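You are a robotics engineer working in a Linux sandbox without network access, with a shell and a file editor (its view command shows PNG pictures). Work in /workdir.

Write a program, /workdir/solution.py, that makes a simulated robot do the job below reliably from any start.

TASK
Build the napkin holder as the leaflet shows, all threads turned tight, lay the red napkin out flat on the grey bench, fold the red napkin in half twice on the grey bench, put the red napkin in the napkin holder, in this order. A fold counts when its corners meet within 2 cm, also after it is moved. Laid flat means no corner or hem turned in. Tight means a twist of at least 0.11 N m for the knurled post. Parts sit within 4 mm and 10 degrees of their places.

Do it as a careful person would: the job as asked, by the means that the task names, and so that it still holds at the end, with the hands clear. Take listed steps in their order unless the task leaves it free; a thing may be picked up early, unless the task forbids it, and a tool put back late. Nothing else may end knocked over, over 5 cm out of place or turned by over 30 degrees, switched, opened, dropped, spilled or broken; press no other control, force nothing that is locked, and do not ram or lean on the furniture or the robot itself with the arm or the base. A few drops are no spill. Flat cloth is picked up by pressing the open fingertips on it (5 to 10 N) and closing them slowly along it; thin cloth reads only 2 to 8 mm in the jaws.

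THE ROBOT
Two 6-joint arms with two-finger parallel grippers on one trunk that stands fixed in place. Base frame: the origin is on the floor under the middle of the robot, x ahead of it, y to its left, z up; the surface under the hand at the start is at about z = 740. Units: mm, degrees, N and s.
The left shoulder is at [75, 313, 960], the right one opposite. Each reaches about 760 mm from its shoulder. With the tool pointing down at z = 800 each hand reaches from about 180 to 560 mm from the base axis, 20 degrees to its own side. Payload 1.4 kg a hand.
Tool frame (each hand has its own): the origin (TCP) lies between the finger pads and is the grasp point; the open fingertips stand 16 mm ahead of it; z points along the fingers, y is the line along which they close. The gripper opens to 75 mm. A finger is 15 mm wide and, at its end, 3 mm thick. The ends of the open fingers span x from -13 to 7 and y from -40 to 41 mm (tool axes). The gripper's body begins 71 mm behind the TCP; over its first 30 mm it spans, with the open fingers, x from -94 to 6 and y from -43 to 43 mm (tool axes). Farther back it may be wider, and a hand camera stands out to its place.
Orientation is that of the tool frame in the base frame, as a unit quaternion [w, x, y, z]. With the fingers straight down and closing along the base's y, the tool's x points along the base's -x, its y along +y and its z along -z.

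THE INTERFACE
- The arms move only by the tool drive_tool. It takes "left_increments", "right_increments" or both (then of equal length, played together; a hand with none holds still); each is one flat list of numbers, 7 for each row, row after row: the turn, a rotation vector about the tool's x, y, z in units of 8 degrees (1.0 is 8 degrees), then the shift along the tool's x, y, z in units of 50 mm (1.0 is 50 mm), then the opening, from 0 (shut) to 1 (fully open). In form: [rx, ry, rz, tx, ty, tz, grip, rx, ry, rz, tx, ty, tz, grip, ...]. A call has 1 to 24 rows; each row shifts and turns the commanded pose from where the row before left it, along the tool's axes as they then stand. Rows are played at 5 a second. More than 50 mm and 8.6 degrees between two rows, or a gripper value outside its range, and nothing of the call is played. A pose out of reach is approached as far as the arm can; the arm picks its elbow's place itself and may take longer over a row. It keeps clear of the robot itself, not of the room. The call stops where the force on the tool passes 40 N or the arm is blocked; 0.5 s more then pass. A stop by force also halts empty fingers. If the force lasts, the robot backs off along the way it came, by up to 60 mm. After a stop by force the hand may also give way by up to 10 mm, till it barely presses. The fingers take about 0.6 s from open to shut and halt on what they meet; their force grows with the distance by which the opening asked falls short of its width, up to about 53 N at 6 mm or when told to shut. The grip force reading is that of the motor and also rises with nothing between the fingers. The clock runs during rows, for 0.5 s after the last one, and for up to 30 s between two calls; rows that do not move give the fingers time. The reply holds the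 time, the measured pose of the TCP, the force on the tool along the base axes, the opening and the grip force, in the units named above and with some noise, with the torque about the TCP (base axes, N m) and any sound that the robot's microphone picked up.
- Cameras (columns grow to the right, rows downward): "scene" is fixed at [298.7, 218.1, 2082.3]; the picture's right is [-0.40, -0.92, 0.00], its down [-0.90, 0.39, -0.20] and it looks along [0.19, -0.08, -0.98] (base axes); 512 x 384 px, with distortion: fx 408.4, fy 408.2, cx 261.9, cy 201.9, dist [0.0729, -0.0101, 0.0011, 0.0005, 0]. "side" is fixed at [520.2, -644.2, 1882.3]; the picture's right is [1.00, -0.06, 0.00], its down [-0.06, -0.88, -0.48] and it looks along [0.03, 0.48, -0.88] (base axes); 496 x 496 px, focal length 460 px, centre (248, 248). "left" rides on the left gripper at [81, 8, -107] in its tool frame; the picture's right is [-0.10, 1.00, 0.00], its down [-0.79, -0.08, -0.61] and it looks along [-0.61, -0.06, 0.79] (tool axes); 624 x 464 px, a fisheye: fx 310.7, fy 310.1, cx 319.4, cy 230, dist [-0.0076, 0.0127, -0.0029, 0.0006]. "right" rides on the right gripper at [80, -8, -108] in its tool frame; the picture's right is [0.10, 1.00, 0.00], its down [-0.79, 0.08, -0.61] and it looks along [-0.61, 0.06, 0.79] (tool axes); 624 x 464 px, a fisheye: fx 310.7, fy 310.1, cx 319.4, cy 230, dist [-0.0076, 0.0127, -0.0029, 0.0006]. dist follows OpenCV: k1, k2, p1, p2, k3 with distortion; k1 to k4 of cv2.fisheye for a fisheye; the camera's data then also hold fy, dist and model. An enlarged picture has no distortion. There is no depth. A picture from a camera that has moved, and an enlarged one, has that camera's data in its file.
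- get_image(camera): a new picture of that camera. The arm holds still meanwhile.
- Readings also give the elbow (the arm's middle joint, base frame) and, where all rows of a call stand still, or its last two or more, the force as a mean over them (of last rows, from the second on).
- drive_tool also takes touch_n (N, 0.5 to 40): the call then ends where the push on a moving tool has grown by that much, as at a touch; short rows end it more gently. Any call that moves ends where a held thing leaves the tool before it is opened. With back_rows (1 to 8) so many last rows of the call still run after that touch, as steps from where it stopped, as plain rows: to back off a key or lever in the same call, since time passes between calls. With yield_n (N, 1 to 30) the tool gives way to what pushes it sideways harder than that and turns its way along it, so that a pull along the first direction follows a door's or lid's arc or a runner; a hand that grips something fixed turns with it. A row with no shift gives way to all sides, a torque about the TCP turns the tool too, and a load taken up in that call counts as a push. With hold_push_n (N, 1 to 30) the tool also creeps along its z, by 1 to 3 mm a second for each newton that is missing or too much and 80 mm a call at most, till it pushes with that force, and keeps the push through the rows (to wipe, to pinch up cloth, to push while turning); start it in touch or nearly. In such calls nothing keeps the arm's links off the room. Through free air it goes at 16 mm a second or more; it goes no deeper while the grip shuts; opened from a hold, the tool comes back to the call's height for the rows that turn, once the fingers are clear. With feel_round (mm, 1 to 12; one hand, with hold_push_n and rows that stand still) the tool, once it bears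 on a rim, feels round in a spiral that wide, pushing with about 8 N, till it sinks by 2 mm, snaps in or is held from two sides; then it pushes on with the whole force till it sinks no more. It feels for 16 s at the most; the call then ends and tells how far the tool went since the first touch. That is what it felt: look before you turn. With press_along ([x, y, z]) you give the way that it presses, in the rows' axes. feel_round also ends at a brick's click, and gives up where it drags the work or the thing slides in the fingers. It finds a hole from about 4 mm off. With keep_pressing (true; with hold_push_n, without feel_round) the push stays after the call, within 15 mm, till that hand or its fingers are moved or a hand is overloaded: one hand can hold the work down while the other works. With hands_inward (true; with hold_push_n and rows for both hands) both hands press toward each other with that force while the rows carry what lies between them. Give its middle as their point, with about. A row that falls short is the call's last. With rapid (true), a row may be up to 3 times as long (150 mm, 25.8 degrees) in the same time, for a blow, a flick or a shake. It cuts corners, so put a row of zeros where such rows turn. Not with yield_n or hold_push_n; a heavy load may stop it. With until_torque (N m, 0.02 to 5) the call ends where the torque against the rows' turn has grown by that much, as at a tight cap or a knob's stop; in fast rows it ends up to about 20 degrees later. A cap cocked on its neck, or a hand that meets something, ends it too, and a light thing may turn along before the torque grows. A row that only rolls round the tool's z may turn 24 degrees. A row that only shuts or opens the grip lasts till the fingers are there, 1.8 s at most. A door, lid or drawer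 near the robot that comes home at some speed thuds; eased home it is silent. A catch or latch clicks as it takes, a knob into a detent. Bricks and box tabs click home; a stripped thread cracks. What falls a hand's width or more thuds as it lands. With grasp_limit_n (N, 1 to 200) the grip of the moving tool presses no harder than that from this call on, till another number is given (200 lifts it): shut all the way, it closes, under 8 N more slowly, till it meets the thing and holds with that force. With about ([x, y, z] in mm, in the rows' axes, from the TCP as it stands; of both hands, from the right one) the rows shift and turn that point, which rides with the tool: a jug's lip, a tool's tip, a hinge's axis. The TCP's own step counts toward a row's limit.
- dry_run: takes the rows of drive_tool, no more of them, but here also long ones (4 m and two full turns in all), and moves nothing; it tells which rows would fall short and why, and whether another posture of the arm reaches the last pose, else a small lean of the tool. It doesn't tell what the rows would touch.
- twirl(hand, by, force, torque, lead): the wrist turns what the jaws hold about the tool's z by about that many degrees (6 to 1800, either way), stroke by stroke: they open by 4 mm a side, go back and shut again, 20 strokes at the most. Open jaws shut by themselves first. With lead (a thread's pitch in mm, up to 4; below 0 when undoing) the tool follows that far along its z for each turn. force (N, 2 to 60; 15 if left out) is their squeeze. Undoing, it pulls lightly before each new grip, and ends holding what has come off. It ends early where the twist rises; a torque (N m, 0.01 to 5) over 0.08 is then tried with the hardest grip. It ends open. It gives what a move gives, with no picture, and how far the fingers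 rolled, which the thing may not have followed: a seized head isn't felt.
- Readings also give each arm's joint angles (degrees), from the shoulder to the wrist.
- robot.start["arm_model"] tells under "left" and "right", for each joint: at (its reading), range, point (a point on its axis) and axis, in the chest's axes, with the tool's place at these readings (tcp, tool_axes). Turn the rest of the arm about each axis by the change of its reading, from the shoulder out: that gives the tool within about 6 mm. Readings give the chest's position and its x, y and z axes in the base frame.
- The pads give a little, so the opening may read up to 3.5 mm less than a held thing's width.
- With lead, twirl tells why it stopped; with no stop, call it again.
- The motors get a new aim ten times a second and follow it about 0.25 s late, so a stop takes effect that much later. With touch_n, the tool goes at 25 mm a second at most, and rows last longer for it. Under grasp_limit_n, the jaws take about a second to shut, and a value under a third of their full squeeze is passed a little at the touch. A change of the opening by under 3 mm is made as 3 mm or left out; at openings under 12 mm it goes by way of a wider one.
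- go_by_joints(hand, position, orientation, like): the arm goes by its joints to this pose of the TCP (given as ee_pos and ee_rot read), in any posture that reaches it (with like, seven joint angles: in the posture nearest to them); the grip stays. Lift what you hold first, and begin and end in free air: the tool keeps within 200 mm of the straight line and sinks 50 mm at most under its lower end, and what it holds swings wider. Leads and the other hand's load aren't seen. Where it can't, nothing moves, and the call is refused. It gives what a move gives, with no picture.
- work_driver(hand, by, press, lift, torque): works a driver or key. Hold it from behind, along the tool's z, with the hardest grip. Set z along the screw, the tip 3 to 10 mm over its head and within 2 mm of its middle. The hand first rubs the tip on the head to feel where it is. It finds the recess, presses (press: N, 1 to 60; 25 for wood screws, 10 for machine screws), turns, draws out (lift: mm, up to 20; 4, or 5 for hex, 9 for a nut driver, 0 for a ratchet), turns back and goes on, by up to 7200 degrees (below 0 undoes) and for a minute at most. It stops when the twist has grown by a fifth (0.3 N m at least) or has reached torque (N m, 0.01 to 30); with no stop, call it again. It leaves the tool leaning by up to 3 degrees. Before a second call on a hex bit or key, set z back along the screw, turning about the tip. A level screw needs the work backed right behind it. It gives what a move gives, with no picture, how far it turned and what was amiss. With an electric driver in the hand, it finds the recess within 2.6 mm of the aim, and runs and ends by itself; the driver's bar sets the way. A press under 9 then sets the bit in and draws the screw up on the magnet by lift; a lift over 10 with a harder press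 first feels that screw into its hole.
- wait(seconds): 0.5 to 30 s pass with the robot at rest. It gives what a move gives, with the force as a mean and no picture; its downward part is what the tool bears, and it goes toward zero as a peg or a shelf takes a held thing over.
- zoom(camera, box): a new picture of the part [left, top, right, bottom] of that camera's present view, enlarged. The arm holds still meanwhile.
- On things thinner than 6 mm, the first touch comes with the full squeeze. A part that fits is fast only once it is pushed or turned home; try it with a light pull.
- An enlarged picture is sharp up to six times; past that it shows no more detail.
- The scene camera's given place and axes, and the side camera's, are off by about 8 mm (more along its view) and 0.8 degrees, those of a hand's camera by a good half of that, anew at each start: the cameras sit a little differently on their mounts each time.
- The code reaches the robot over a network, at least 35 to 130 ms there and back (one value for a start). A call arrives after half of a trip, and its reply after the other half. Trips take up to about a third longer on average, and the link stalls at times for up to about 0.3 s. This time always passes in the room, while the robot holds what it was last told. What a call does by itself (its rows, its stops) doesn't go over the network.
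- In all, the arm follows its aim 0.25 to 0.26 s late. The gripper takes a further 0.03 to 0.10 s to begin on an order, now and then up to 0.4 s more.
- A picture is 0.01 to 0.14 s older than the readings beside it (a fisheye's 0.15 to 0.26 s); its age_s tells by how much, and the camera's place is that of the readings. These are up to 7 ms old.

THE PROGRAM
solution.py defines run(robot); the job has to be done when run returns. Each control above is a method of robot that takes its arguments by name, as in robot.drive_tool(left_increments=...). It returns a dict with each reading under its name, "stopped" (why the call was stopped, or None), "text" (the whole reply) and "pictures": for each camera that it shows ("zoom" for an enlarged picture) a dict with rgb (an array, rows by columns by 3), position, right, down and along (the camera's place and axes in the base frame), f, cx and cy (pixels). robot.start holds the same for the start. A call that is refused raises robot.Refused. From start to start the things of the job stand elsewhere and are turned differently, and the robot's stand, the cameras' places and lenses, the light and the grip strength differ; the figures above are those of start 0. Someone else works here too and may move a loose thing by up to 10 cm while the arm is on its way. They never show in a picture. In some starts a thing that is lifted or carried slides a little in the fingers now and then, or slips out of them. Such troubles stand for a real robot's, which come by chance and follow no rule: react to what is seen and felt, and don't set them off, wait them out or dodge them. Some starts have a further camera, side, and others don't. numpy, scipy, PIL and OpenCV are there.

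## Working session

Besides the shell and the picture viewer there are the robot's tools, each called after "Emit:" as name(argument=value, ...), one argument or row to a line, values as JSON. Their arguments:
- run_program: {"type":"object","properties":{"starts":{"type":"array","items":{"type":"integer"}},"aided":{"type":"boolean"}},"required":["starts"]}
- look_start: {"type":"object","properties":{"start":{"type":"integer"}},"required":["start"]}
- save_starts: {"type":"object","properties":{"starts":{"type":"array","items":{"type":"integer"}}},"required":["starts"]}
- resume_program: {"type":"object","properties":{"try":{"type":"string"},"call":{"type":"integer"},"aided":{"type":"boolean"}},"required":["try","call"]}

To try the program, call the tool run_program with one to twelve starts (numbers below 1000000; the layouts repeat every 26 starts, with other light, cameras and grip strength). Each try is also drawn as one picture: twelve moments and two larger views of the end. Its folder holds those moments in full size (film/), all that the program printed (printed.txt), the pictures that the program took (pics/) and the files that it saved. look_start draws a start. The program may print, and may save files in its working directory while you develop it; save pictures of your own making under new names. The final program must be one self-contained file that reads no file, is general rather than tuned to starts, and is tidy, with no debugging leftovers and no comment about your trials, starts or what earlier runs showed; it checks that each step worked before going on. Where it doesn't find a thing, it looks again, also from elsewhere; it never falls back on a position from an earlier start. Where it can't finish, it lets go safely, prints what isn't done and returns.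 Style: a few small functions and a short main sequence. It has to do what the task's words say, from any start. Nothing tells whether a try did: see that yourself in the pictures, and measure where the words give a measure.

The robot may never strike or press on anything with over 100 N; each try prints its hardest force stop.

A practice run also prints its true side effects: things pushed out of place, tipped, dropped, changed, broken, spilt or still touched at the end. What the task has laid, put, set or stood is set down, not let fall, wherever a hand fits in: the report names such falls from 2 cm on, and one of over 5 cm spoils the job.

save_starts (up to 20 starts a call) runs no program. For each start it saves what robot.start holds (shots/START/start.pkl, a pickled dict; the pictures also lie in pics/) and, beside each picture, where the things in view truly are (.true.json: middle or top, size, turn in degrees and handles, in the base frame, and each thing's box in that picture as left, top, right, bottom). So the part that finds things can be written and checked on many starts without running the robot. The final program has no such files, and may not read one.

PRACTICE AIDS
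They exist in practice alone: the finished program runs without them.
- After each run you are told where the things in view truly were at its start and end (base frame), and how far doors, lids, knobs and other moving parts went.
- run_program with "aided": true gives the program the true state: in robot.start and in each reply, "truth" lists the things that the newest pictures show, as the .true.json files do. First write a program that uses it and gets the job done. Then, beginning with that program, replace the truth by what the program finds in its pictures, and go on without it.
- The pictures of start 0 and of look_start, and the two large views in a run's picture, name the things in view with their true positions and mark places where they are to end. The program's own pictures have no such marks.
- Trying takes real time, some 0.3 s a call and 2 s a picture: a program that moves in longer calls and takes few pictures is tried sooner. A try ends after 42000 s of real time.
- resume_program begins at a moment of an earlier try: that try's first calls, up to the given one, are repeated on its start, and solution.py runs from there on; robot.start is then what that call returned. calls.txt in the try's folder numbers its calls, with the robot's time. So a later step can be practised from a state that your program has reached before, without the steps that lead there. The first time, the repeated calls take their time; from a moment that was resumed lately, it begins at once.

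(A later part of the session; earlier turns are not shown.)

View /workdir/a.png

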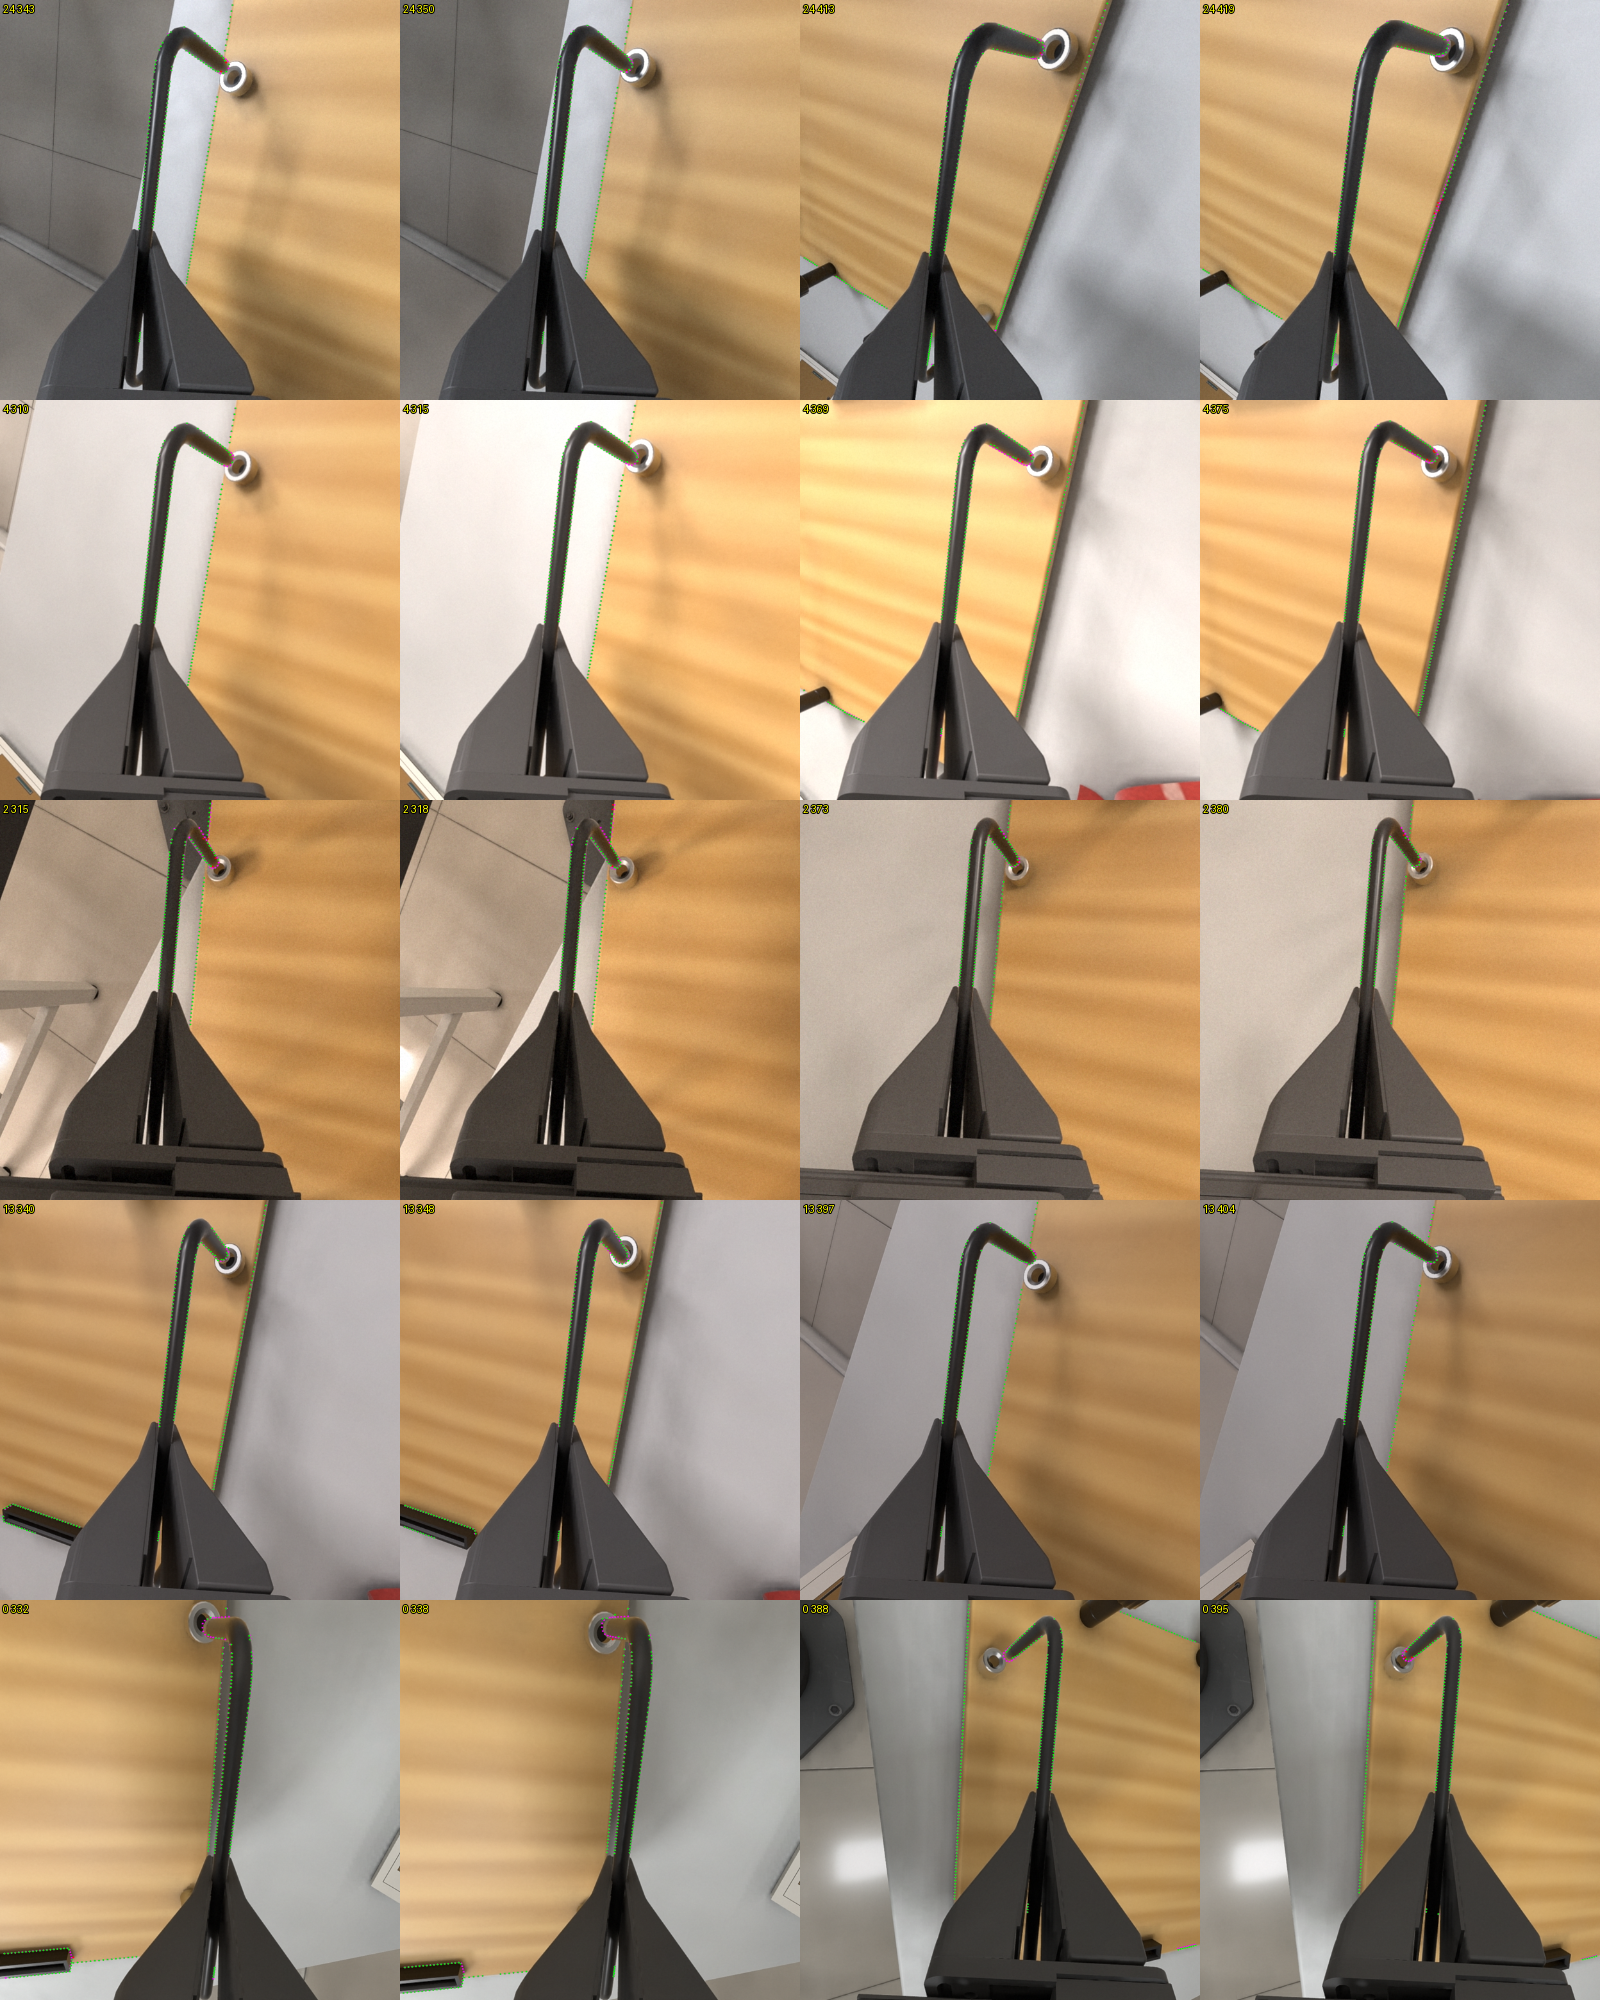

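```bash
cd /workdir && python3 - <<'E'
def sub(path, old, new):
    s=open(path).read(); assert s.count(old)==1,(path,old,s.count(old)); open(path,'w').write(s.replace(old,new))
sub('src/a_zshapes.py','''STUDS = [Solid(np.r_[rod((x, STUD_Y, HOLDER_TOP), (x, STUD_Y, STUD_TOP - 1), 3), rod((x, STUD_Y, STUD_TOP - 1), (x, STUD_Y, STUD_TOP), 2)], "metal")
         for x in (-STUD_X, STUD_X)]
''','''STUDS = [Solid(np.r_[rod((x, STUD_Y, HOLDER_TOP), (x, STUD_Y, STUD_TOP - 1), 3), rod((x, STUD_Y, STUD_TOP - 1), (x, STUD_Y, STUD_TOP), 2)], "metal")
         for x in (-STUD_X, STUD_X)]
RIMS = [Solid(rod((x, y, SOCKET_TOP - 0.3), (x, y, SOCKET_TOP), 7.7), "metal") for x in (-SOCKET_X, SOCKET_X) for y in (-SOCKET_Y, SOCKET_Y)]
''')
sub('src/f_assemble.py','HOLDER + STUDS','HOLDER[:2] + (RIMS if kind is RAIL else HOLDER[2:] + STUDS)')
E
cat > dev/sub.py <<'E'
def sub(path, old, new):
    path='/workdir/src/'+path if '/' not in path else path
    s=open(path).read(); assert s.count(old)==1,(path,old,s.count(old)); open(path,'w').write(s.replace(old,new))
E
python3 build.py; cd dev; sed -i 's/ims.append(cv2.resize(draw(tr.last\[0\]),(400,400)))/im=draw(tr.last[0]); ims.append(cv2.resize(im[:im.shape[0]\/\/3,im.shape[1]\/\/4:] if want=="rail" else im,None,fx=.8,fy=.8))/' seats.py; python3 seats.py rail 052_start{24,4,2,13,0} 2>&1 | tail -30
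```

```text
start24 343 True [-0.5  0.3  1.2] yaw 0.5 seat [0.89 0.89 0.98]
start24 350 True [-0.3  0.   0.7] yaw 0.5 seat [0.91 0.9  0.99]
start24 413 True [-0.5 -0.8  1.2] yaw 0.4 seat [1.   0.94 0.99]
start24 419 True [-0.9 -0.9 -0.4] yaw 0.3 seat [1.   0.92 0.99]
_start4 310 True [ 1.7 -1.4 -0.9] yaw 0.4 seat [0.75 0.89 0.96]
_start4 315 True [ 1.6 -2.3 -1.3] yaw 0.4 seat [0.86 0.89 0.98]
_start4 369 True [-0.4 -0.1 -1.8] yaw 0.5 seat [0.88 0.92 0.93]
_start4 375 True [ 2.2  0.  -2.1] yaw 0.5 seat [0.86 0.86 0.95]
_start2 315 True [ 0.9 -1.7 -1.9] yaw 1.2 seat [0.87 0.9  0.91]
_start2 318 True [ 0.6 -2.2 -2.6] yaw 1.0 seat [0.87 0.9  0.95]
_start2 373 True [-3.   2.7 -3.5] yaw 0.7 seat [1.   0.89 0.98]
_start2 380 True [-3.1  2.9 -4.7] yaw 0.8 seat [0.99 0.91 0.97]
start13 340 True [-1.4 -0.6 -3.3] yaw 0.9 seat [0.99 0.93 1.  ]
start13 348 True [-1.2 -0.6 -2.4] yaw 0.7 seat [0.95 0.93 0.99]
start13 397 True [-1.3  0.3 -0.3] yaw 1.0 seat [0.94 0.86 1.  ]
start13 404 True [-1.5  0.7  0.1] yaw 1.2 seat [0.86 0.87 1.  ]
_start0 332 True [ 0.8  0.  -6.3] yaw 0.7 seat [0.86 0.94 0.9 ]
_start0 338 True [ 1.3  0.  -6.1] yaw 0.5 seat [0.78 0.92 0.9 ]
_start0 388 True [ 0.3  2.5 -1.4] yaw 0.4 seat [1.   0.93 0.96]
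_start0 395 True [ 0.9  2.8 -2.7] yaw 0.4 seat [1.   0.92 0.95]
sd [1.45 1.54 2.09] mean [-0.19  0.07 -1.93]
```

View /workdir/a.png

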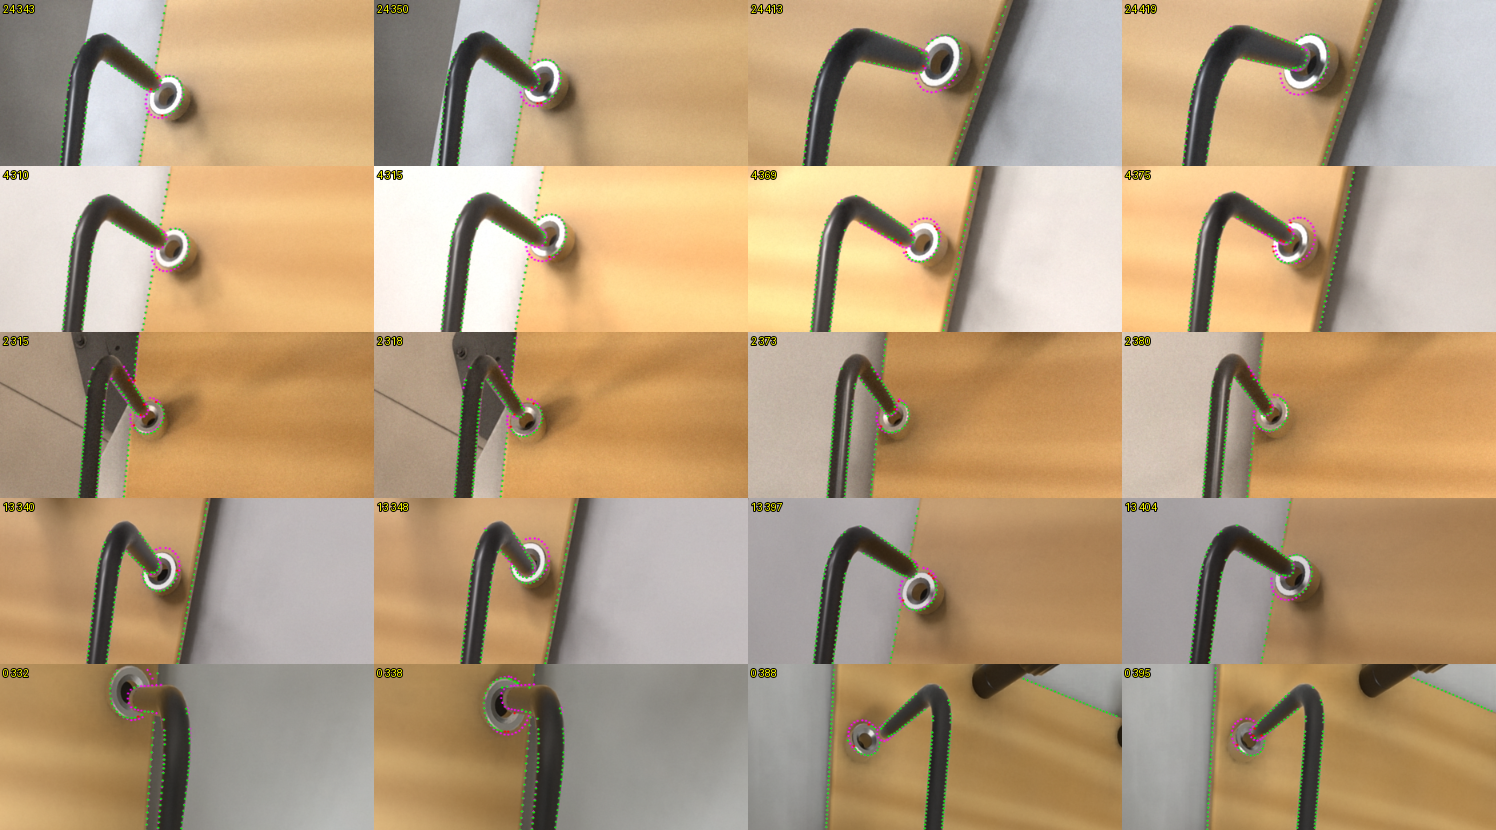

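```bash
cd /workdir && sed -i 's/(x, y, SOCKET_TOP), 7.7), "metal")/(x, y, SOCKET_TOP), 6.8), "metal")/' src/a_zshapes.py && python3 build.py && cd dev && python3 seats.py rail 052_start{24,4,2,13,0} 2>&1 | tail -1; python3 - <<'E'
from util import *
c=calls('052_start20'); ims=[];lab=[]
for n in range(38,70):
    k,a,r=c[n]
    if k=='get_image': ims.append(r['pictures'][a['camera']]['rgb']); lab.append(f'{n} {a["camera"]}')
mont(ims,'/workdir/a.png',3,0.85,lab)
E
cd ..; grep -h "push rail\|push name\|push post" runs/052_start{4,2,13,0}/log.txt | cut -c1-110
```

```text
sd [1.51 1.57 2.  ] mean [-0.14  0.43 -2.05]
   push post (0, 0, 0) [-0.5  1.7  2.7  0.2 -0.2 -0.1] [-1.3 -0.1  2.4] 3.6 err [-1.8 -2.2 -0.6] tilt 0/0
   push post (0, 0, 0) [ 1.  -0.8  0.6 -0.2 -0.2 -0.2] [-2.7 -0.1  4.2] 2.1 err [-1.9 -2.2 -0.9] tilt 0/0
   push rail (0, 0, 0) [-1.9 -1.1  0.4 -0.3  0.4 -0.1] [ 2.  -0.5  2.3] 1.3 err [ 0.  -4.5 -2.3] tilt 1/1
   push rail (0, 0, 0) [-0.4 -0.  -1.   0.2  0.1 -0.4] [0.3 0.6 2.1] -0.3 err [-2.7 -4.  -1.8] tilt 0/4
   push name plate (0, 0, 0) [ 1.  -2.   8.  -0.5 -0.1 -0. ] [-3.9  1.9 18.2] 14.4 err [-0.2 -5.9  1.4] tilt 1
   push name plate (0, 3, 0) [-0.2  1.6  7.6 -0.   0.3 -0. ] [-2.7  1.5 15.7] 13.1 err [-0.5 -6.1  1. ] tilt 1
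   push name plate (0, -3, 0) [ 0.1 -3.2  1.4  0.   0.3 -0.1] [ 1.6 -1.7  0.6] 1.6 err [-0.4 -5.5  0.8] tilt 1
   push post (0, 0, 0) [ 1.6 -1.6  9.1 -0.4 -0.4 -0.1] [0.4 0.3 5.2] 10.9 err [ 4.3 -4.6 -2.6] tilt 0/1
   push post [1.8 0.  0. ] [ 1.3  0.4  8.7  0.1 -0.1 -0.1] [1.4 0.  6.6] 11.0 err [ 3.7 -3.7 -2.9] tilt 1/1
   push post [0.9 1.6 0. ] [ 3.3  1.1  1.6 -0.  -0.7  0.4] [0.  0.3 2.4] 2.5 err [ 4.  -3.9 -2. ] tilt 1/0
   push post (0, 0, 0) [ 0.4 -2.   9.  -0.3  0.3 -0.2] [ 1.5 -0.5  6.2] 11.1 err [ 4.5 -4.9 -1.9] tilt 0/1
   push post [1.8 0.  0. ] [ 1.7 -4.2  8.9 -0.6 -0.1 -0. ] [0.7 0.4 7.7] 11.6 err [ 3.8 -6.5 -2. ] tilt 0/1
   push post [0.9 1.6 0. ] [ 1.3  0.8  1.5 -0.3 -0.3 -0.2] [-0.2 -0.7  1.9] 2.2 err [ 4.  -5.4 -1.3] tilt 0/0
   push rail (0, 0, 0) [ 0.6 -0.8 -0.8 -0.6 -0.2 -0.1] [-0.4  0.7  1.5] -0.3 err [-1.6 -4.7 -0.8] tilt 1/1
   push rail (0, 0, 0) [ 0.1  0.6 -0.1  0.1 -0.3  0.3] [ 1.  -1.   2.2] 0.6 err [ 4.5 -3.7 -4.9] tilt 0/2
   push name plate (0, 0, 0) [ 0.7 -2.2  3.8 -0.  -0.3  0. ] [-0.5  0.5  5.2] 5.6 err [ 5.9 -1.9 -1.4] tilt 1/
   push post (0, 0, 0) [ 0.1  1.6  3.9  0.4  0.  -0.2] [-5.6  2.3  5. ] 5.6 err [-0.  -6.4  0.8] tilt 0/0
   push post (0, 0, 0) [ 0.7 -0.7  3.7  0.3 -0.1  0.3] [2.1 0.1 4.2] 5.1 err [ 0.2 -5.3  0.5] tilt 0/0
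   push rail (0, 0, 0) [-0.  -0.6 -2.1  0.   0.2 -0.2] [3.2 0.9 3.3] -1.0 err [-1.6 -6.9 -1.1] tilt 0/1
   push rail (0, 0, 0) [-1.2 -2.2  2.4 -0.1  0.1 -0.3] [1.4 0.4 3.1] 3.4 err [ 4.7 -6.2  1.5] tilt 0/1
   push name plate (0, 0, 0) [-1.2  0.2 10.3 -0.   0.2 -0.2] [1.  1.3 7.2] 12.8 err [ 3.3 -5.7  1.5] tilt 0/0
   push name plate (0, 3, 0) [-0.4  3.3  9.  -0.   0.2  0.2] [-0.9  1.1  5.9] 11.1 err [ 2.9 -5.9  2.2] tilt 0
   push name plate (0, -3, 0) [-0.5 -3.7 10.7 -0.2  0.2 -0.1] [4.2 2.9 6.2] 12.9 err [ 2.1 -2.4  1.9] tilt 0/0
   push name plate (0, 6, 0) [-2.   7.1 10.2  0.5  0.5 -0.1] [0.8 0.6 5.2] 12.0 err [ 2.7 -3.5  1.3] tilt 1/1
   push name plate (0, -6, 0) [-2.1 -4.1 10.6  0.8  0.2 -0.1] [3.8 1.7 6.2] 12.8 err [ 3.3 -5.1  1.8] tilt 1/1
   push name plate (0, 9, 0) [-3.1  9.9 10.6  0.1  0.7 -0. ] [1.4 2.2 5.9] 12.7 err [ 2.8 -4.9  1.7] tilt 1/1
   push name plate (0, -9, 0) [-1.5 -8.4 10.6  0.4  0.3 -0.1] [0.3 0.3 6.3] 12.8 err [ 3.  -3.6  1.7] tilt 0/0
   push name plate [1.8 0.  0. ] [ 0.3 -1.   0.1 -0.4  0.4  0.1] [7.  3.9 2.1] 0.8 err [ 2.4 -2.4  3.2] tilt 1
   push post (0, 0, 0) [ 0.5 -0.5  3.4 -0.3 -0.   0. ] [ 1.4 -0.2  2.9] 4.4 err [-3.8 -4.   1. ] tilt 1/0
   push post (0, 0, 0) [ 0.6  0.4  1.7 -0.   0.1  0.2] [ 0.2 -0.3  4.6] 3.3 err [-2.8 -2.8  0.4] tilt 0/0
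   push rail (0, 0, 0) [-0.9 -1.3  4.9 -0.3  0.  -0.1] [1.6 1.2 3.1] 6.0 err [ 0.3 -5.9 -5.8] tilt 0/2
   push rail (0, 0, 0) [ 0.3  0.1  0.9 -0.2 -0.3 -0.3] [0.9 0.8 1.5] 1.4 err [-3.1 -1.7  0. ] tilt 1/3
   push name plate (0, 0, 0) [ 0.  -0.2  8.1 -0.1  0.2  0. ] [-2.6  1.6  4.4] 9.6 err [-1.7 -5.3  0.1] tilt 0/
   push name plate (0, 3, 0) [-0.8  3.3  0.6  0.   0.3 -0.1] [-1.7  0.1  3.6] 1.9 err [-2.1 -4.   0.7] tilt 0/
```

View /workdir/a.png

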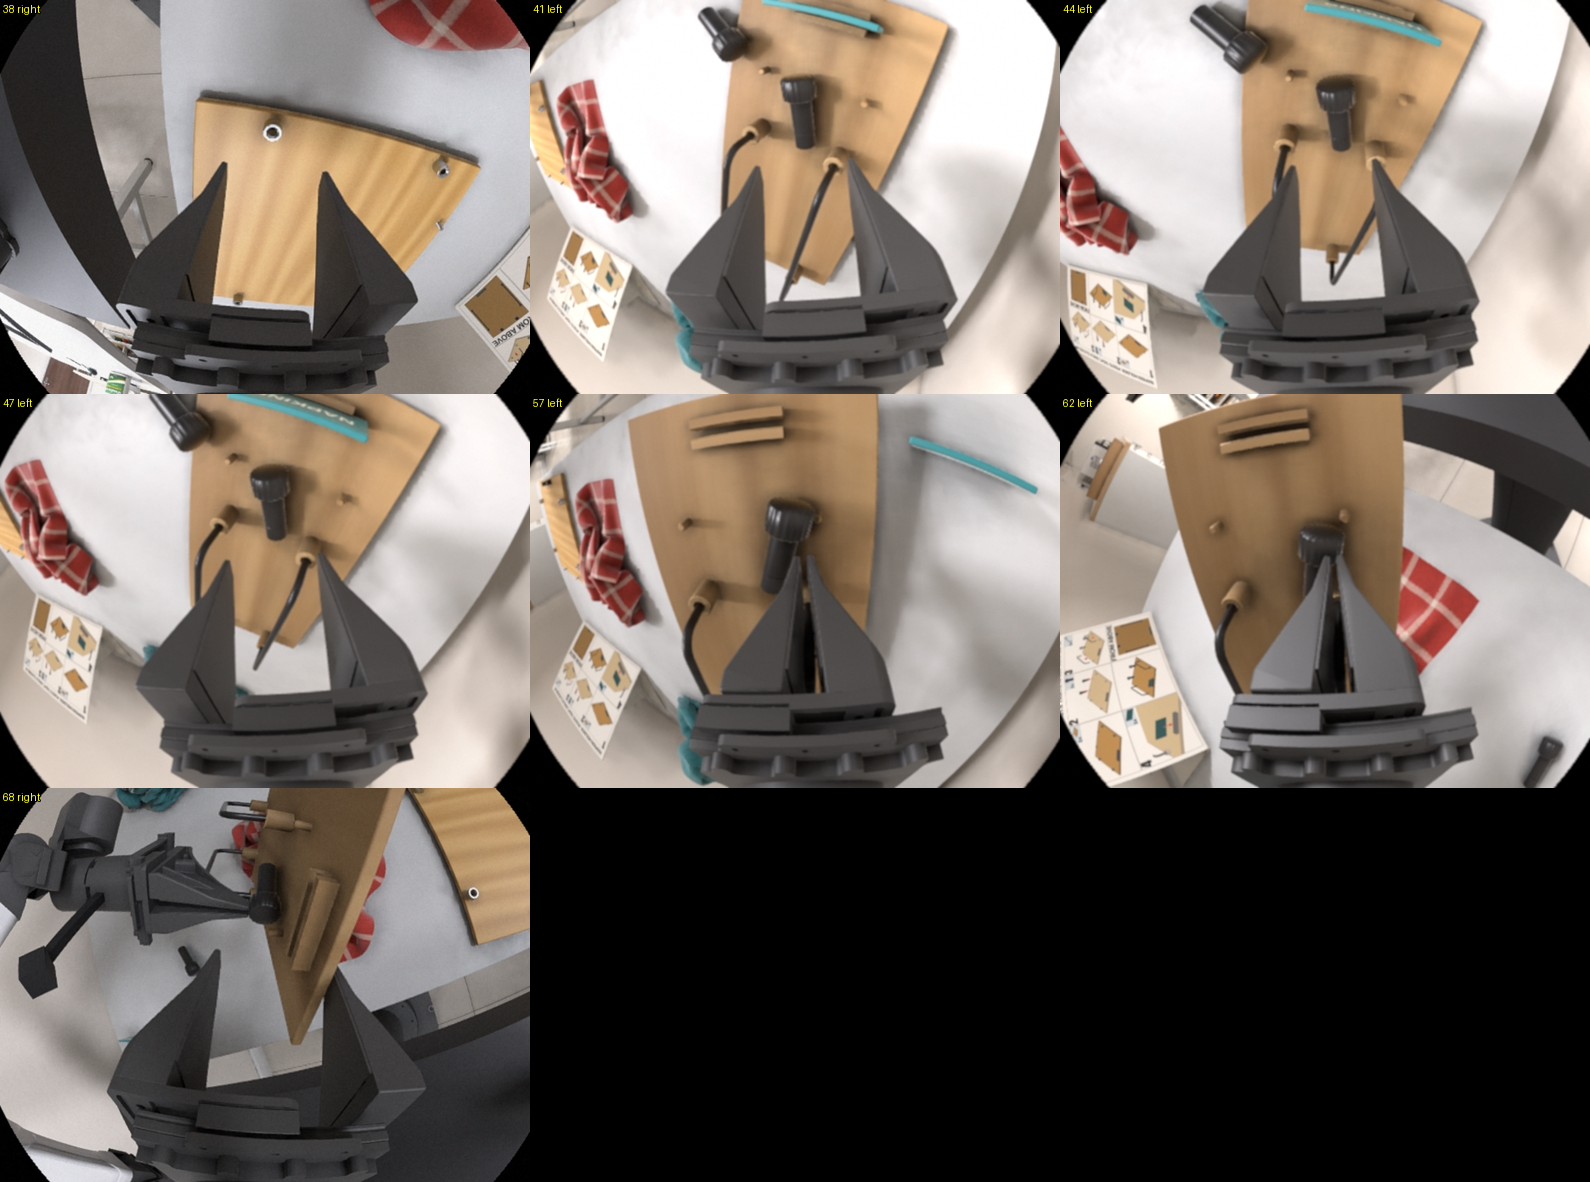

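```bash
cd /workdir && for s in 4 2 13 0; do grep -h "^   t[0-9]* \(post\|rail\|name\)" runs/052_start$s/log.txt | awk '{v=$(NF-1); if (v<0.75) printf "%s:%s:%s ", $1,$2,v}'; echo; done; grep -v "stroke\|^ *err" runs/052_start13/log.txt | cut -c1-110 | awk '/snap/{f++} f>=4' | grep -v push; grep -v "stroke\|^ *err" runs/052_start0/log.txt | cut -c1-110 | awk '/snap/{f++} f>=4'
```

```text
t17:post:0.72 t48:name:0.53 t49:name:0.71 
t0:post:0.64 t1:post:0.68 t46:name:0.55 t49:name:0.36 
t0:post:0.54 t1:post:0.56 t2:post:0.17 t59:name:0.00 
t28:rail:0.06 t54:name:0.02 t60:name:0.62 t61:name:0.60 t62:name:0.54 t63:name:0.58 
   press 14 [ 1.4  1.9 -3.4  0.8 -0.3 -0.4] [3.  2.5 8.9] snap
   pick left -1.0 0 18
   t50 name plate 0.92 a0
   pick left -1.173329020452007 0 18
   t51 name plate 1.00 a0
[checkpoint fit a name plate: call 421]
   meeting -inf None
Trying again: the name plate sits badly in the left hand.
[checkpoint fit a name plate: call 430]
   t52 0.98
   t53 1.00
   t54 name plate 0.02 a2
   t55 name plate 1.00 a0
   pick left 5.13064830604748 76 54
   t56 name plate 1.00 a0
   pick left 5.158006600255351 76 54
   t57 name plate 1.00 a0
[checkpoint fit a name plate: call 458]
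   meeting 31.20303088809785 18
   t58 name plate 1.00 a0
   t59 name plate 0.93 a0
   t60 name plate 0.62 a7
   t61 name plate 0.60 a7
[checkpoint fit a name plate: call 479]
   t62 name plate 0.54 a7
   t63 name plate 0.58 a7
   t64 holder 0.98
   t65 seat [1.  0.9 1. ]
   t66 holder 0.99
   t67 seat [1.  0.9 1. ]
   push name plate (0, 0, 0) [ 0.  -0.2  8.1 -0.1  0.2  0. ] [-2.6  1.6  4.4] 9.6 err [-1.7 -5.3  0.1] tilt 0/
   push name plate (0, 3, 0) [-0.8  3.3  0.6  0.   0.3 -0.1] [-1.7  0.1  3.6] 1.9 err [-2.1 -4.   0.7] tilt 0/
   t68 holder 0.98
   t69 seat [1.  0.9 1. ]
   seated True [0.7 1.  3.3] 0.17929319996844045 err [-1.8 -5.2  3.5] tilt 0/0
[checkpoint built: call 519]
built 519
```

```bash
cd /workdir && grep -h "^   t[0-9]* rail" runs/052_start24/log.txt | tail -4; PYTHONPATH=dev python3 - <<'E'
from sub import sub
sub('f_assemble.py','''        gaps = np.min([room.clearance(hand, backed(tools[some], b), width + spare if b < LOOK_BACK else width + 30, [part], other=False) - 0.1 * b
                       for b in RUN_IN], 0)
''','''        moments = [(0, 0), (0, width)] + [(b, width + (spare if b < LOOK_BACK else 30)) for b in RUN_IN]
        gaps = np.min([room.clearance(hand, backed(tools[some], b), opening, [part], other=False) - 0.1 * b for b, opening in moments], 0)
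''')
sub('f_assemble.py','''    if not width - 5 < hand.jaws(0) < width + 3:
''','''    if apart(hand.pose, tool)[0] > 4.5 or not width - 5 < hand.jaws(0) < width + 3:
''')
sub('f_assemble.py','''    """Lift a gripped part; one that lies under something is drawn out sideways first."""''','''    """Lift a gripped part, and return the way; one that lies under something is drawn out sideways first."""''')
sub('f_assemble.py','''    hand.follow(path(max(ways, key=merit)))
''','''    poses = [hand.aim] + path(max(ways, key=merit))
    hand.follow(poses[1:])
    return poses
''')
sub('f_assemble.py','''    """See how the part sits in the fingers."""
    part = hand.part
    if hand.width > 1:
        view = hand.picture()
        if any(measure(room, part, view, (mm, 0.5, mm), (3, 2.5 * mm, 3), hand.pose) for mm in (2, 7)):
            hand.grasp = inv(hand.pose) @ part.pose
        return
    hand.part = None
    raise Mishap(f"a {part.kind.name} slipped out of the {hand.name} hand")
''','''    """See how the part sits in the fingers; tells whether that is about as it was taken."""
    part = hand.part
    if hand.width < 1:
        hand.part = None
        raise Mishap(f"a {part.kind.name} slipped out of the {hand.name} hand")
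    view, best = hand.picture(), 0.0
    for mm in (2, 7):
        share, found = match(room, part, enlarge(room, view, part, 2 * mm + 3), (mm, 0.5, mm), (3, 2.5 * mm, 3), hand.pose)
        best = max(best, share)
        if share > 0.62:
            part.pose, hand.grasp = found, inv(hand.pose) @ found
            break
    return best > 0.38


def hold_or_put_down(room, hand):
    """Go on with a held part only if it sits well."""
    name = hand.part.kind.name
    if not check_grasp(room, hand):
        put_down(room, hand)
        raise Mishap(f"a {name} has shifted in the {hand.name} hand")
''')
sub('f_assemble.py','''            lift_out(room, hand, part)
            return check_grasp(room, hand)
''','''            way = lift_out(room, hand, part)
            if check_grasp(room, hand):
                return
            hand.follow(way[::-1])
            release(room, hand)
            raise Mishap(f"a {part.kind.name} does not come up as it should")
''')
sub('f_assemble.py','''    travel(room, giver, tool)
    check_grasp(room, giver)
''','''    travel(room, giver, tool)
    hold_or_put_down(room, giver)
''')
sub('f_assemble.py','''    park(room, giver)
    check_grasp(room, taker)
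''','''    park(room, giver)
''')
sub('f_assemble.py','''np.minimum(hand.slack(aloft), 1))])
    check_grasp(room, hand)
''','''np.minimum(hand.slack(aloft), 1))])
    hold_or_put_down(room, hand)
''')
sub('f_assemble.py','''        if hand.part:
            return check_grasp(room, hand)
''','''        if hand.part:
            return hold_or_put_down(room, hand)
''')
sub('f_assemble.py','''        if "snap" in room.rig.heard or hand.force[2] > 32:''','''        if "snap" in room.rig.heard or hand.force[2] > 32 or (seat - part.pose)[2, 3] - FLEX * hand.force[2] > 9:''')
sub('f_assemble.py','''    hand.go(moved(down, -2 * Z), 20)
    if "snap" not in room.rig.heard:
        hand.nudge(60 * Z, 10)
        raise Mishap("a rail does not snap in")
''','''    if "snap" not in room.rig.heard:
        hand.follow(hand.line(down, 20) + hand.line(moved(down, 50 * Z), 10, down))
        raise Mishap("a rail does not snap in")
    hand.go(moved(down, -2 * Z), 20)
''')
E
python3 build.py tests/common.py tests/asm1.py; ls cache
```

```text
   t110 rail 0.89 a0
   t111 rail 0.86 a0
   t118 rail 0.88 a0
   t119 rail 0.86 a0
0.pkl
13.pkl
2.pkl
20.pkl
24.pkl
4.pkl
7.pkl
9.pkl
```

```bash
cd /workdir && PYTHONPATH=dev python3 - <<'E'
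from sub import sub
sub('a_geometry.py','''def unit(v):''','''def require(good, otherwise):
    if not good:
        raise Mishap(otherwise)


def unit(v):''')
sub('f_assemble.py','''

def hold_or_put_down(room, hand):
    """Go on with a held part only if it sits well."""
    name = hand.part.kind.name
    if not check_grasp(room, hand):
        put_down(room, hand)
        raise Mishap(f"a {name} has shifted in the {hand.name} hand")
''','')
sub('f_assemble.py','''    hold_or_put_down(room, giver)
''','''    require(check_grasp(room, giver), f"a {part.kind.name} has shifted in the left hand")
''')
sub('f_assemble.py','''np.minimum(hand.slack(aloft), 1))])
    hold_or_put_down(room, hand)
''','''np.minimum(hand.slack(aloft), 1))])
    require(check_grasp(room, hand), f"a {kind.name} has shifted in the right hand")
''')
sub('f_assemble.py','''    """Look anew at the bench and at the part, be it held or loose."""
    relocate(room)
    for hand in room.rig.hands:
        if hand.part:
            return hold_or_put_down(room, hand)
''','''    """Look anew at the bench and at the part; a held one that gives trouble is laid down, to be taken afresh."""
    relocate(room)
    for hand in room.rig.hands:
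        if hand.part and check_grasp(room, hand) and room.mishaps % 3:
            return
        if hand.part:
            put_down(room, hand)
''')
sub('f_assemble.py','if tool is None or room.mishaps % 4 == 3:','if tool is None:')
E
python3 build.py tests/common.py tests/asm1.py
```

```text
(no output)
```

Emit:
run_program(
  starts=[20,24,1,3,5,6],
  aided=true,
)

```text
start 20: the program ran to its end; ended at 603 s after 463 calls; force stops 0; side effects: none; picture: runs/053_start20/film.png
truly, at the start (base frame, mm): napkin holder middle [451.0, -466.0, 752.0], turned -122.0 degrees; name plate middle [275.0, 363.0, 769.0], turned -108.0 degrees; wire rail middle [460.0, 340.0, 778.0], turned -108.0 degrees; knurled post middle [276.0, 273.0, 757.0], turned -168.0 degrees; wire rail middle [438.0, 273.0, 778.0], turned -108.0 degrees; knurled post middle [346.0, 338.0, 760.0], turned -74.0 degrees; red napkin middle [431.0, -68.0, 760.0], its own corners [[463.0, -26.0, 740.0], [546.0, -103.0, 748.0], [434.0, -144.0, 741.0], [282.0, 14.0, 741.0]], 29% lying open; grey bench top [598.0, -70.0, 740.0], turned -90.0 degrees; napkin holder top [451.0, -466.0, 752.0], turned -122.0 degrees; rail board middle [397.0, 324.0, 755.0], turned -108.0 degrees
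truly, at the end (base frame, mm): napkin holder middle [371.0, -387.0, 752.0], turned -92.0 degrees; name plate middle [241.0, -384.0, 772.0], turned -92.0 degrees; wire rail middle [375.0, -257.0, 782.0], turned -92.0 degrees; knurled post middle [499.0, -451.0, 780.0], turned -54.0 degrees; wire rail middle [367.0, -517.0, 782.0], turned -92.0 degrees; knurled post middle [502.0, -331.0, 780.0], turned -14.0 degrees; red napkin middle [431.0, -68.0, 760.0], its own corners [[463.0, -26.0, 740.0], [546.0, -103.0, 748.0], [434.0, -144.0, 741.0], [282.0, 14.0, 741.0]], 29% lying open; grey bench top [598.0, -70.0, 740.0], turned -90.0 degrees; napkin holder top [371.0, -387.0, 752.0], turned -92.0 degrees; rail board middle [396.0, 323.0, 755.0], turned -108.0 degrees
built 463

start 24: the program ran to its end; ended at 1195 s after 1207 calls; force stops 0; side effects: none; picture: runs/053_start24/film.png
truly, at the start (base frame, mm): napkin holder middle [486.0, -257.0, 752.0], turned -97.0 degrees; name plate middle [358.0, 464.0, 769.0], turned -79.0 degrees; wire rail middle [531.0, 533.0, 778.0], turned -79.0 degrees; knurled post middle [359.0, 379.0, 757.0], turned -148.0 degrees; wire rail middle [544.0, 464.0, 778.0], turned -79.0 degrees; knurled post middle [506.0, 401.0, 755.0], turned 0.0 degrees; red napkin middle [453.0, 189.0, 762.0], its own corners [[496.0, 220.0, 740.0], [535.0, 120.0, 741.0], [419.0, 118.0, 746.0], [359.0, 324.0, 741.0]], 22% lying open; grey bench top [648.0, 80.0, 740.0], turned -90.0 degrees; napkin holder top [486.0, -257.0, 752.0], turned -97.0 degrees; rail board middle [483.0, 488.0, 755.0], turned -79.0 degrees
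truly, at the end (base frame, mm): 
EXC Failed('I could not fit a name plate') ['run:2183', 'run:2276', 'build_holder:1844', 'persist:1835']

start 1: the program ran to its end; ended at 742 s after 576 calls; force stops 0; side effects: none; picture: runs/053_start1/film.png
truly, at the start (base frame, mm): napkin holder middle [490.0, -264.0, 752.0], turned 151.0 degrees; name plate middle [290.0, 413.0, 769.0], turned -98.0 degrees; wire rail middle [476.0, 424.0, 778.0], turned -98.0 degrees; knurled post middle [364.0, 348.0, 760.0], turned -4.0 degrees; wire rail middle [467.0, 354.0, 778.0], turned -98.0 degrees; knurled post middle [311.0, 574.0, 751.0], turned -22.0 degrees; red napkin middle [478.0, 102.0, 761.0], its own corners [[535.0, 163.0, 741.0], [587.0, 61.0, 757.0], [469.0, 2.0, 741.0], [337.0, 195.0, 741.0]], 28% lying open; grey bench top [598.0, 30.0, 740.0], turned -90.0 degrees; napkin holder top [490.0, -264.0, 752.0], turned 151.0 degrees; rail board middle [417.0, 396.0, 755.0], turned -98.0 degrees
truly, at the end (base frame, mm): napkin holder middle [489.0, -262.0, 752.0], turned 149.0 degrees; name plate middle [554.0, -150.0, 772.0], turned -31.0 degrees; wire rail middle [601.0, -328.0, 782.0], turned 149.0 degrees; knurled post middle [474.0, -404.0, 780.0], turned -6.0 degrees; wire rail middle [377.0, -196.0, 782.0], turned -31.0 degrees; knurled post middle [371.0, -344.0, 780.0], turned -8.0 degrees; red napkin middle [478.0, 102.0, 761.0], its own corners [[535.0, 163.0, 741.0], [587.0, 61.0, 757.0], [469.0, 2.0, 741.0], [337.0, 195.0, 741.0]], 28% lying open; grey bench top [598.0, 30.0, 740.0], turned -90.0 degrees; napkin holder top [489.0, -262.0, 752.0], turned 149.0 degrees; rail board middle [417.0, 396.0, 755.0],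 turned -98.0 degrees
built 576

start 3: the program ran to its end; ended at 1095 s after 849 calls; force stops 0; side effects: none; picture: runs/053_start3/film.png
truly, at the start (base frame, mm): napkin holder middle [508.0, -368.0, 752.0], turned 42.0 degrees; name plate middle [340.0, 391.0, 769.0], turned -103.0 degrees; wire rail middle [527.0, 383.0, 778.0], turned -103.0 degrees; knurled post middle [647.0, 407.0, 751.0], turned 43.0 degrees; wire rail middle [510.0, 315.0, 778.0], turned -103.0 degrees; knurled post middle [386.0, 378.0, 760.0], turned -58.0 degrees; red napkin middle [506.0, -6.0, 759.0], its own corners [[539.0, 16.0, 741.0], [593.0, -76.0, 742.0], [491.0, -103.0, 741.0], [377.0, 105.0, 741.0]], 24% lying open; grey bench top [648.0, -20.0, 740.0], turned -90.0 degrees; napkin holder top [508.0, -368.0, 752.0], turned 42.0 degrees; rail board middle [465.0, 361.0, 755.0], turned -103.0 degrees
truly, at the end (base frame, mm): napkin holder middle [505.0, -365.0, 752.0], turned 42.0 degrees; name plate middle [591.0, -463.0, 772.0], turned -138.0 degrees; wire rail middle [408.0, -452.0, 782.0], turned -138.0 degrees; knurled post middle [464.0, -228.0, 780.0], turned 117.0 degrees; wire rail middle [602.0, -279.0, 782.0], turned -138.0 degrees; knurled post middle [374.0, -308.0, 780.0], turned -35.0 degrees; red napkin middle [504.0, -7.0, 757.0], its own corners [[539.0, 16.0, 741.0], [593.0, -76.0, 742.0], [494.0, -134.0, 741.0], [380.0, 108.0, 741.0]], 26% lying open; grey bench top [648.0, -20.0, 740.0], turned -90.0 degrees; napkin holder top [505.0, -365.0, 752.0], turned 42.0 degrees
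built 849

start 5: the program ran to its end; ended at 673 s after 507 calls; force stops 0; side effects: none; picture: runs/053_start5/film.png
truly, at the start (base frame, mm): napkin holder middle [574.0, -336.0, 752.0], turned 9.0 degrees; name plate middle [350.0, 416.0, 769.0], turned -91.0 degrees; wire rail middle [534.0, 447.0, 778.0], turned -91.0 degrees; knurled post middle [640.0, 336.0, 757.0], turned -41.0 degrees; wire rail middle [533.0, 377.0, 778.0], turned -91.0 degrees; knurled post middle [488.0, 532.0, 751.0], turned -94.0 degrees; red napkin middle [533.0, 66.0, 758.0], its own corners [[567.0, 91.0, 741.0], [633.0, 8.0, 751.0], [538.0, -43.0, 741.0], [408.0, 171.0, 741.0]], 26% lying open; grey bench top [698.0, 30.0, 740.0], turned -90.0 degrees; napkin holder top [574.0, -336.0, 752.0], turned 9.0 degrees; rail board middle [478.0, 413.0, 755.0], turned -91.0 degrees
truly, at the end (base frame, mm): napkin holder middle [482.0, -308.0, 752.0], turned 17.0 degrees; name plate middle [520.0, -432.0, 772.0], turned 18.0 degrees; wire rail middle [357.0, -346.0, 782.0], turned 17.0 degrees; knurled post middle [501.0, -166.0, 780.0], turned 29.0 degrees; wire rail middle [606.0, -270.0, 782.0], turned 17.0 degrees; knurled post middle [386.0, -201.0, 780.0], turned -62.0 degrees; red napkin middle [533.0, 66.0, 758.0], its own corners [[567.0, 91.0, 741.0], [633.0, 8.0, 751.0], [538.0, -43.0, 741.0], [408.0, 171.0, 741.0]], 26% lying open; grey bench top [698.0, 30.0, 740.0], turned -90.0 degrees; napkin holder top [482.0, -308.0, 752.0], turned 17.0 degrees; rail board middle [478.0, 413.0, 755.0], turned -91.0 degrees
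built 507

start 6: the program ran to its end; ended at 710 s after 549 calls; force stops 0; side effects: none; picture: runs/053_start6/film.png
truly, at the start (base frame, mm): napkin holder middle [403.0, -390.0, 752.0], turned -173.0 degrees; name plate middle [292.0, 275.0, 769.0], turned -68.0 degrees; wire rail middle [449.0, 375.0, 778.0], turned -68.0 degrees; knurled post middle [372.0, 245.0, 760.0], turned -41.0 degrees; wire rail middle [475.0, 310.0, 778.0], turned -68.0 degrees; knurled post middle [231.0, 359.0, 751.0], turned 111.0 degrees; red napkin middle [383.0, 43.0, 759.0], its own corners [[432.0, 77.0, 740.0], [462.0, -41.0, 752.0], [358.0, -62.0, 741.0], [289.0, 183.0, 741.0]], 24% lying open; grey bench top [548.0, -70.0, 740.0], turned -90.0 degrees; napkin holder top [403.0, -390.0, 752.0], turned -173.0 degrees; rail board middle [411.0, 322.0, 755.0], turned -68.0 degrees
truly, at the end (base frame, mm): napkin holder middle [403.0, -390.0, 752.0], turned -172.0 degrees; name plate middle [386.0, -261.0, 772.0], turned -172.0 degrees; wire rail middle [532.0, -373.0, 782.0], turned 8.0 degrees; knurled post middle [361.0, -527.0, 780.0], turned -32.0 degrees; wire rail middle [274.0, -408.0, 782.0], turned -172.0 degrees; knurled post middle [480.0, -511.0, 780.0], turned 168.0 degrees; red napkin middle [383.0, 43.0, 759.0], its own corners [[432.0, 77.0, 740.0], [462.0, -41.0, 752.0], [358.0, -62.0, 741.0], [289.0, 183.0, 741.0]], 24% lying open; grey bench top [548.0, -70.0, 740.0], turned -90.0 degrees; napkin holder top [403.0, -390.0, 752.0], turned -172.0 degrees; rail board middle [416.0, 317.0, 755.0], turned -69.0 degrees
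built 549
```

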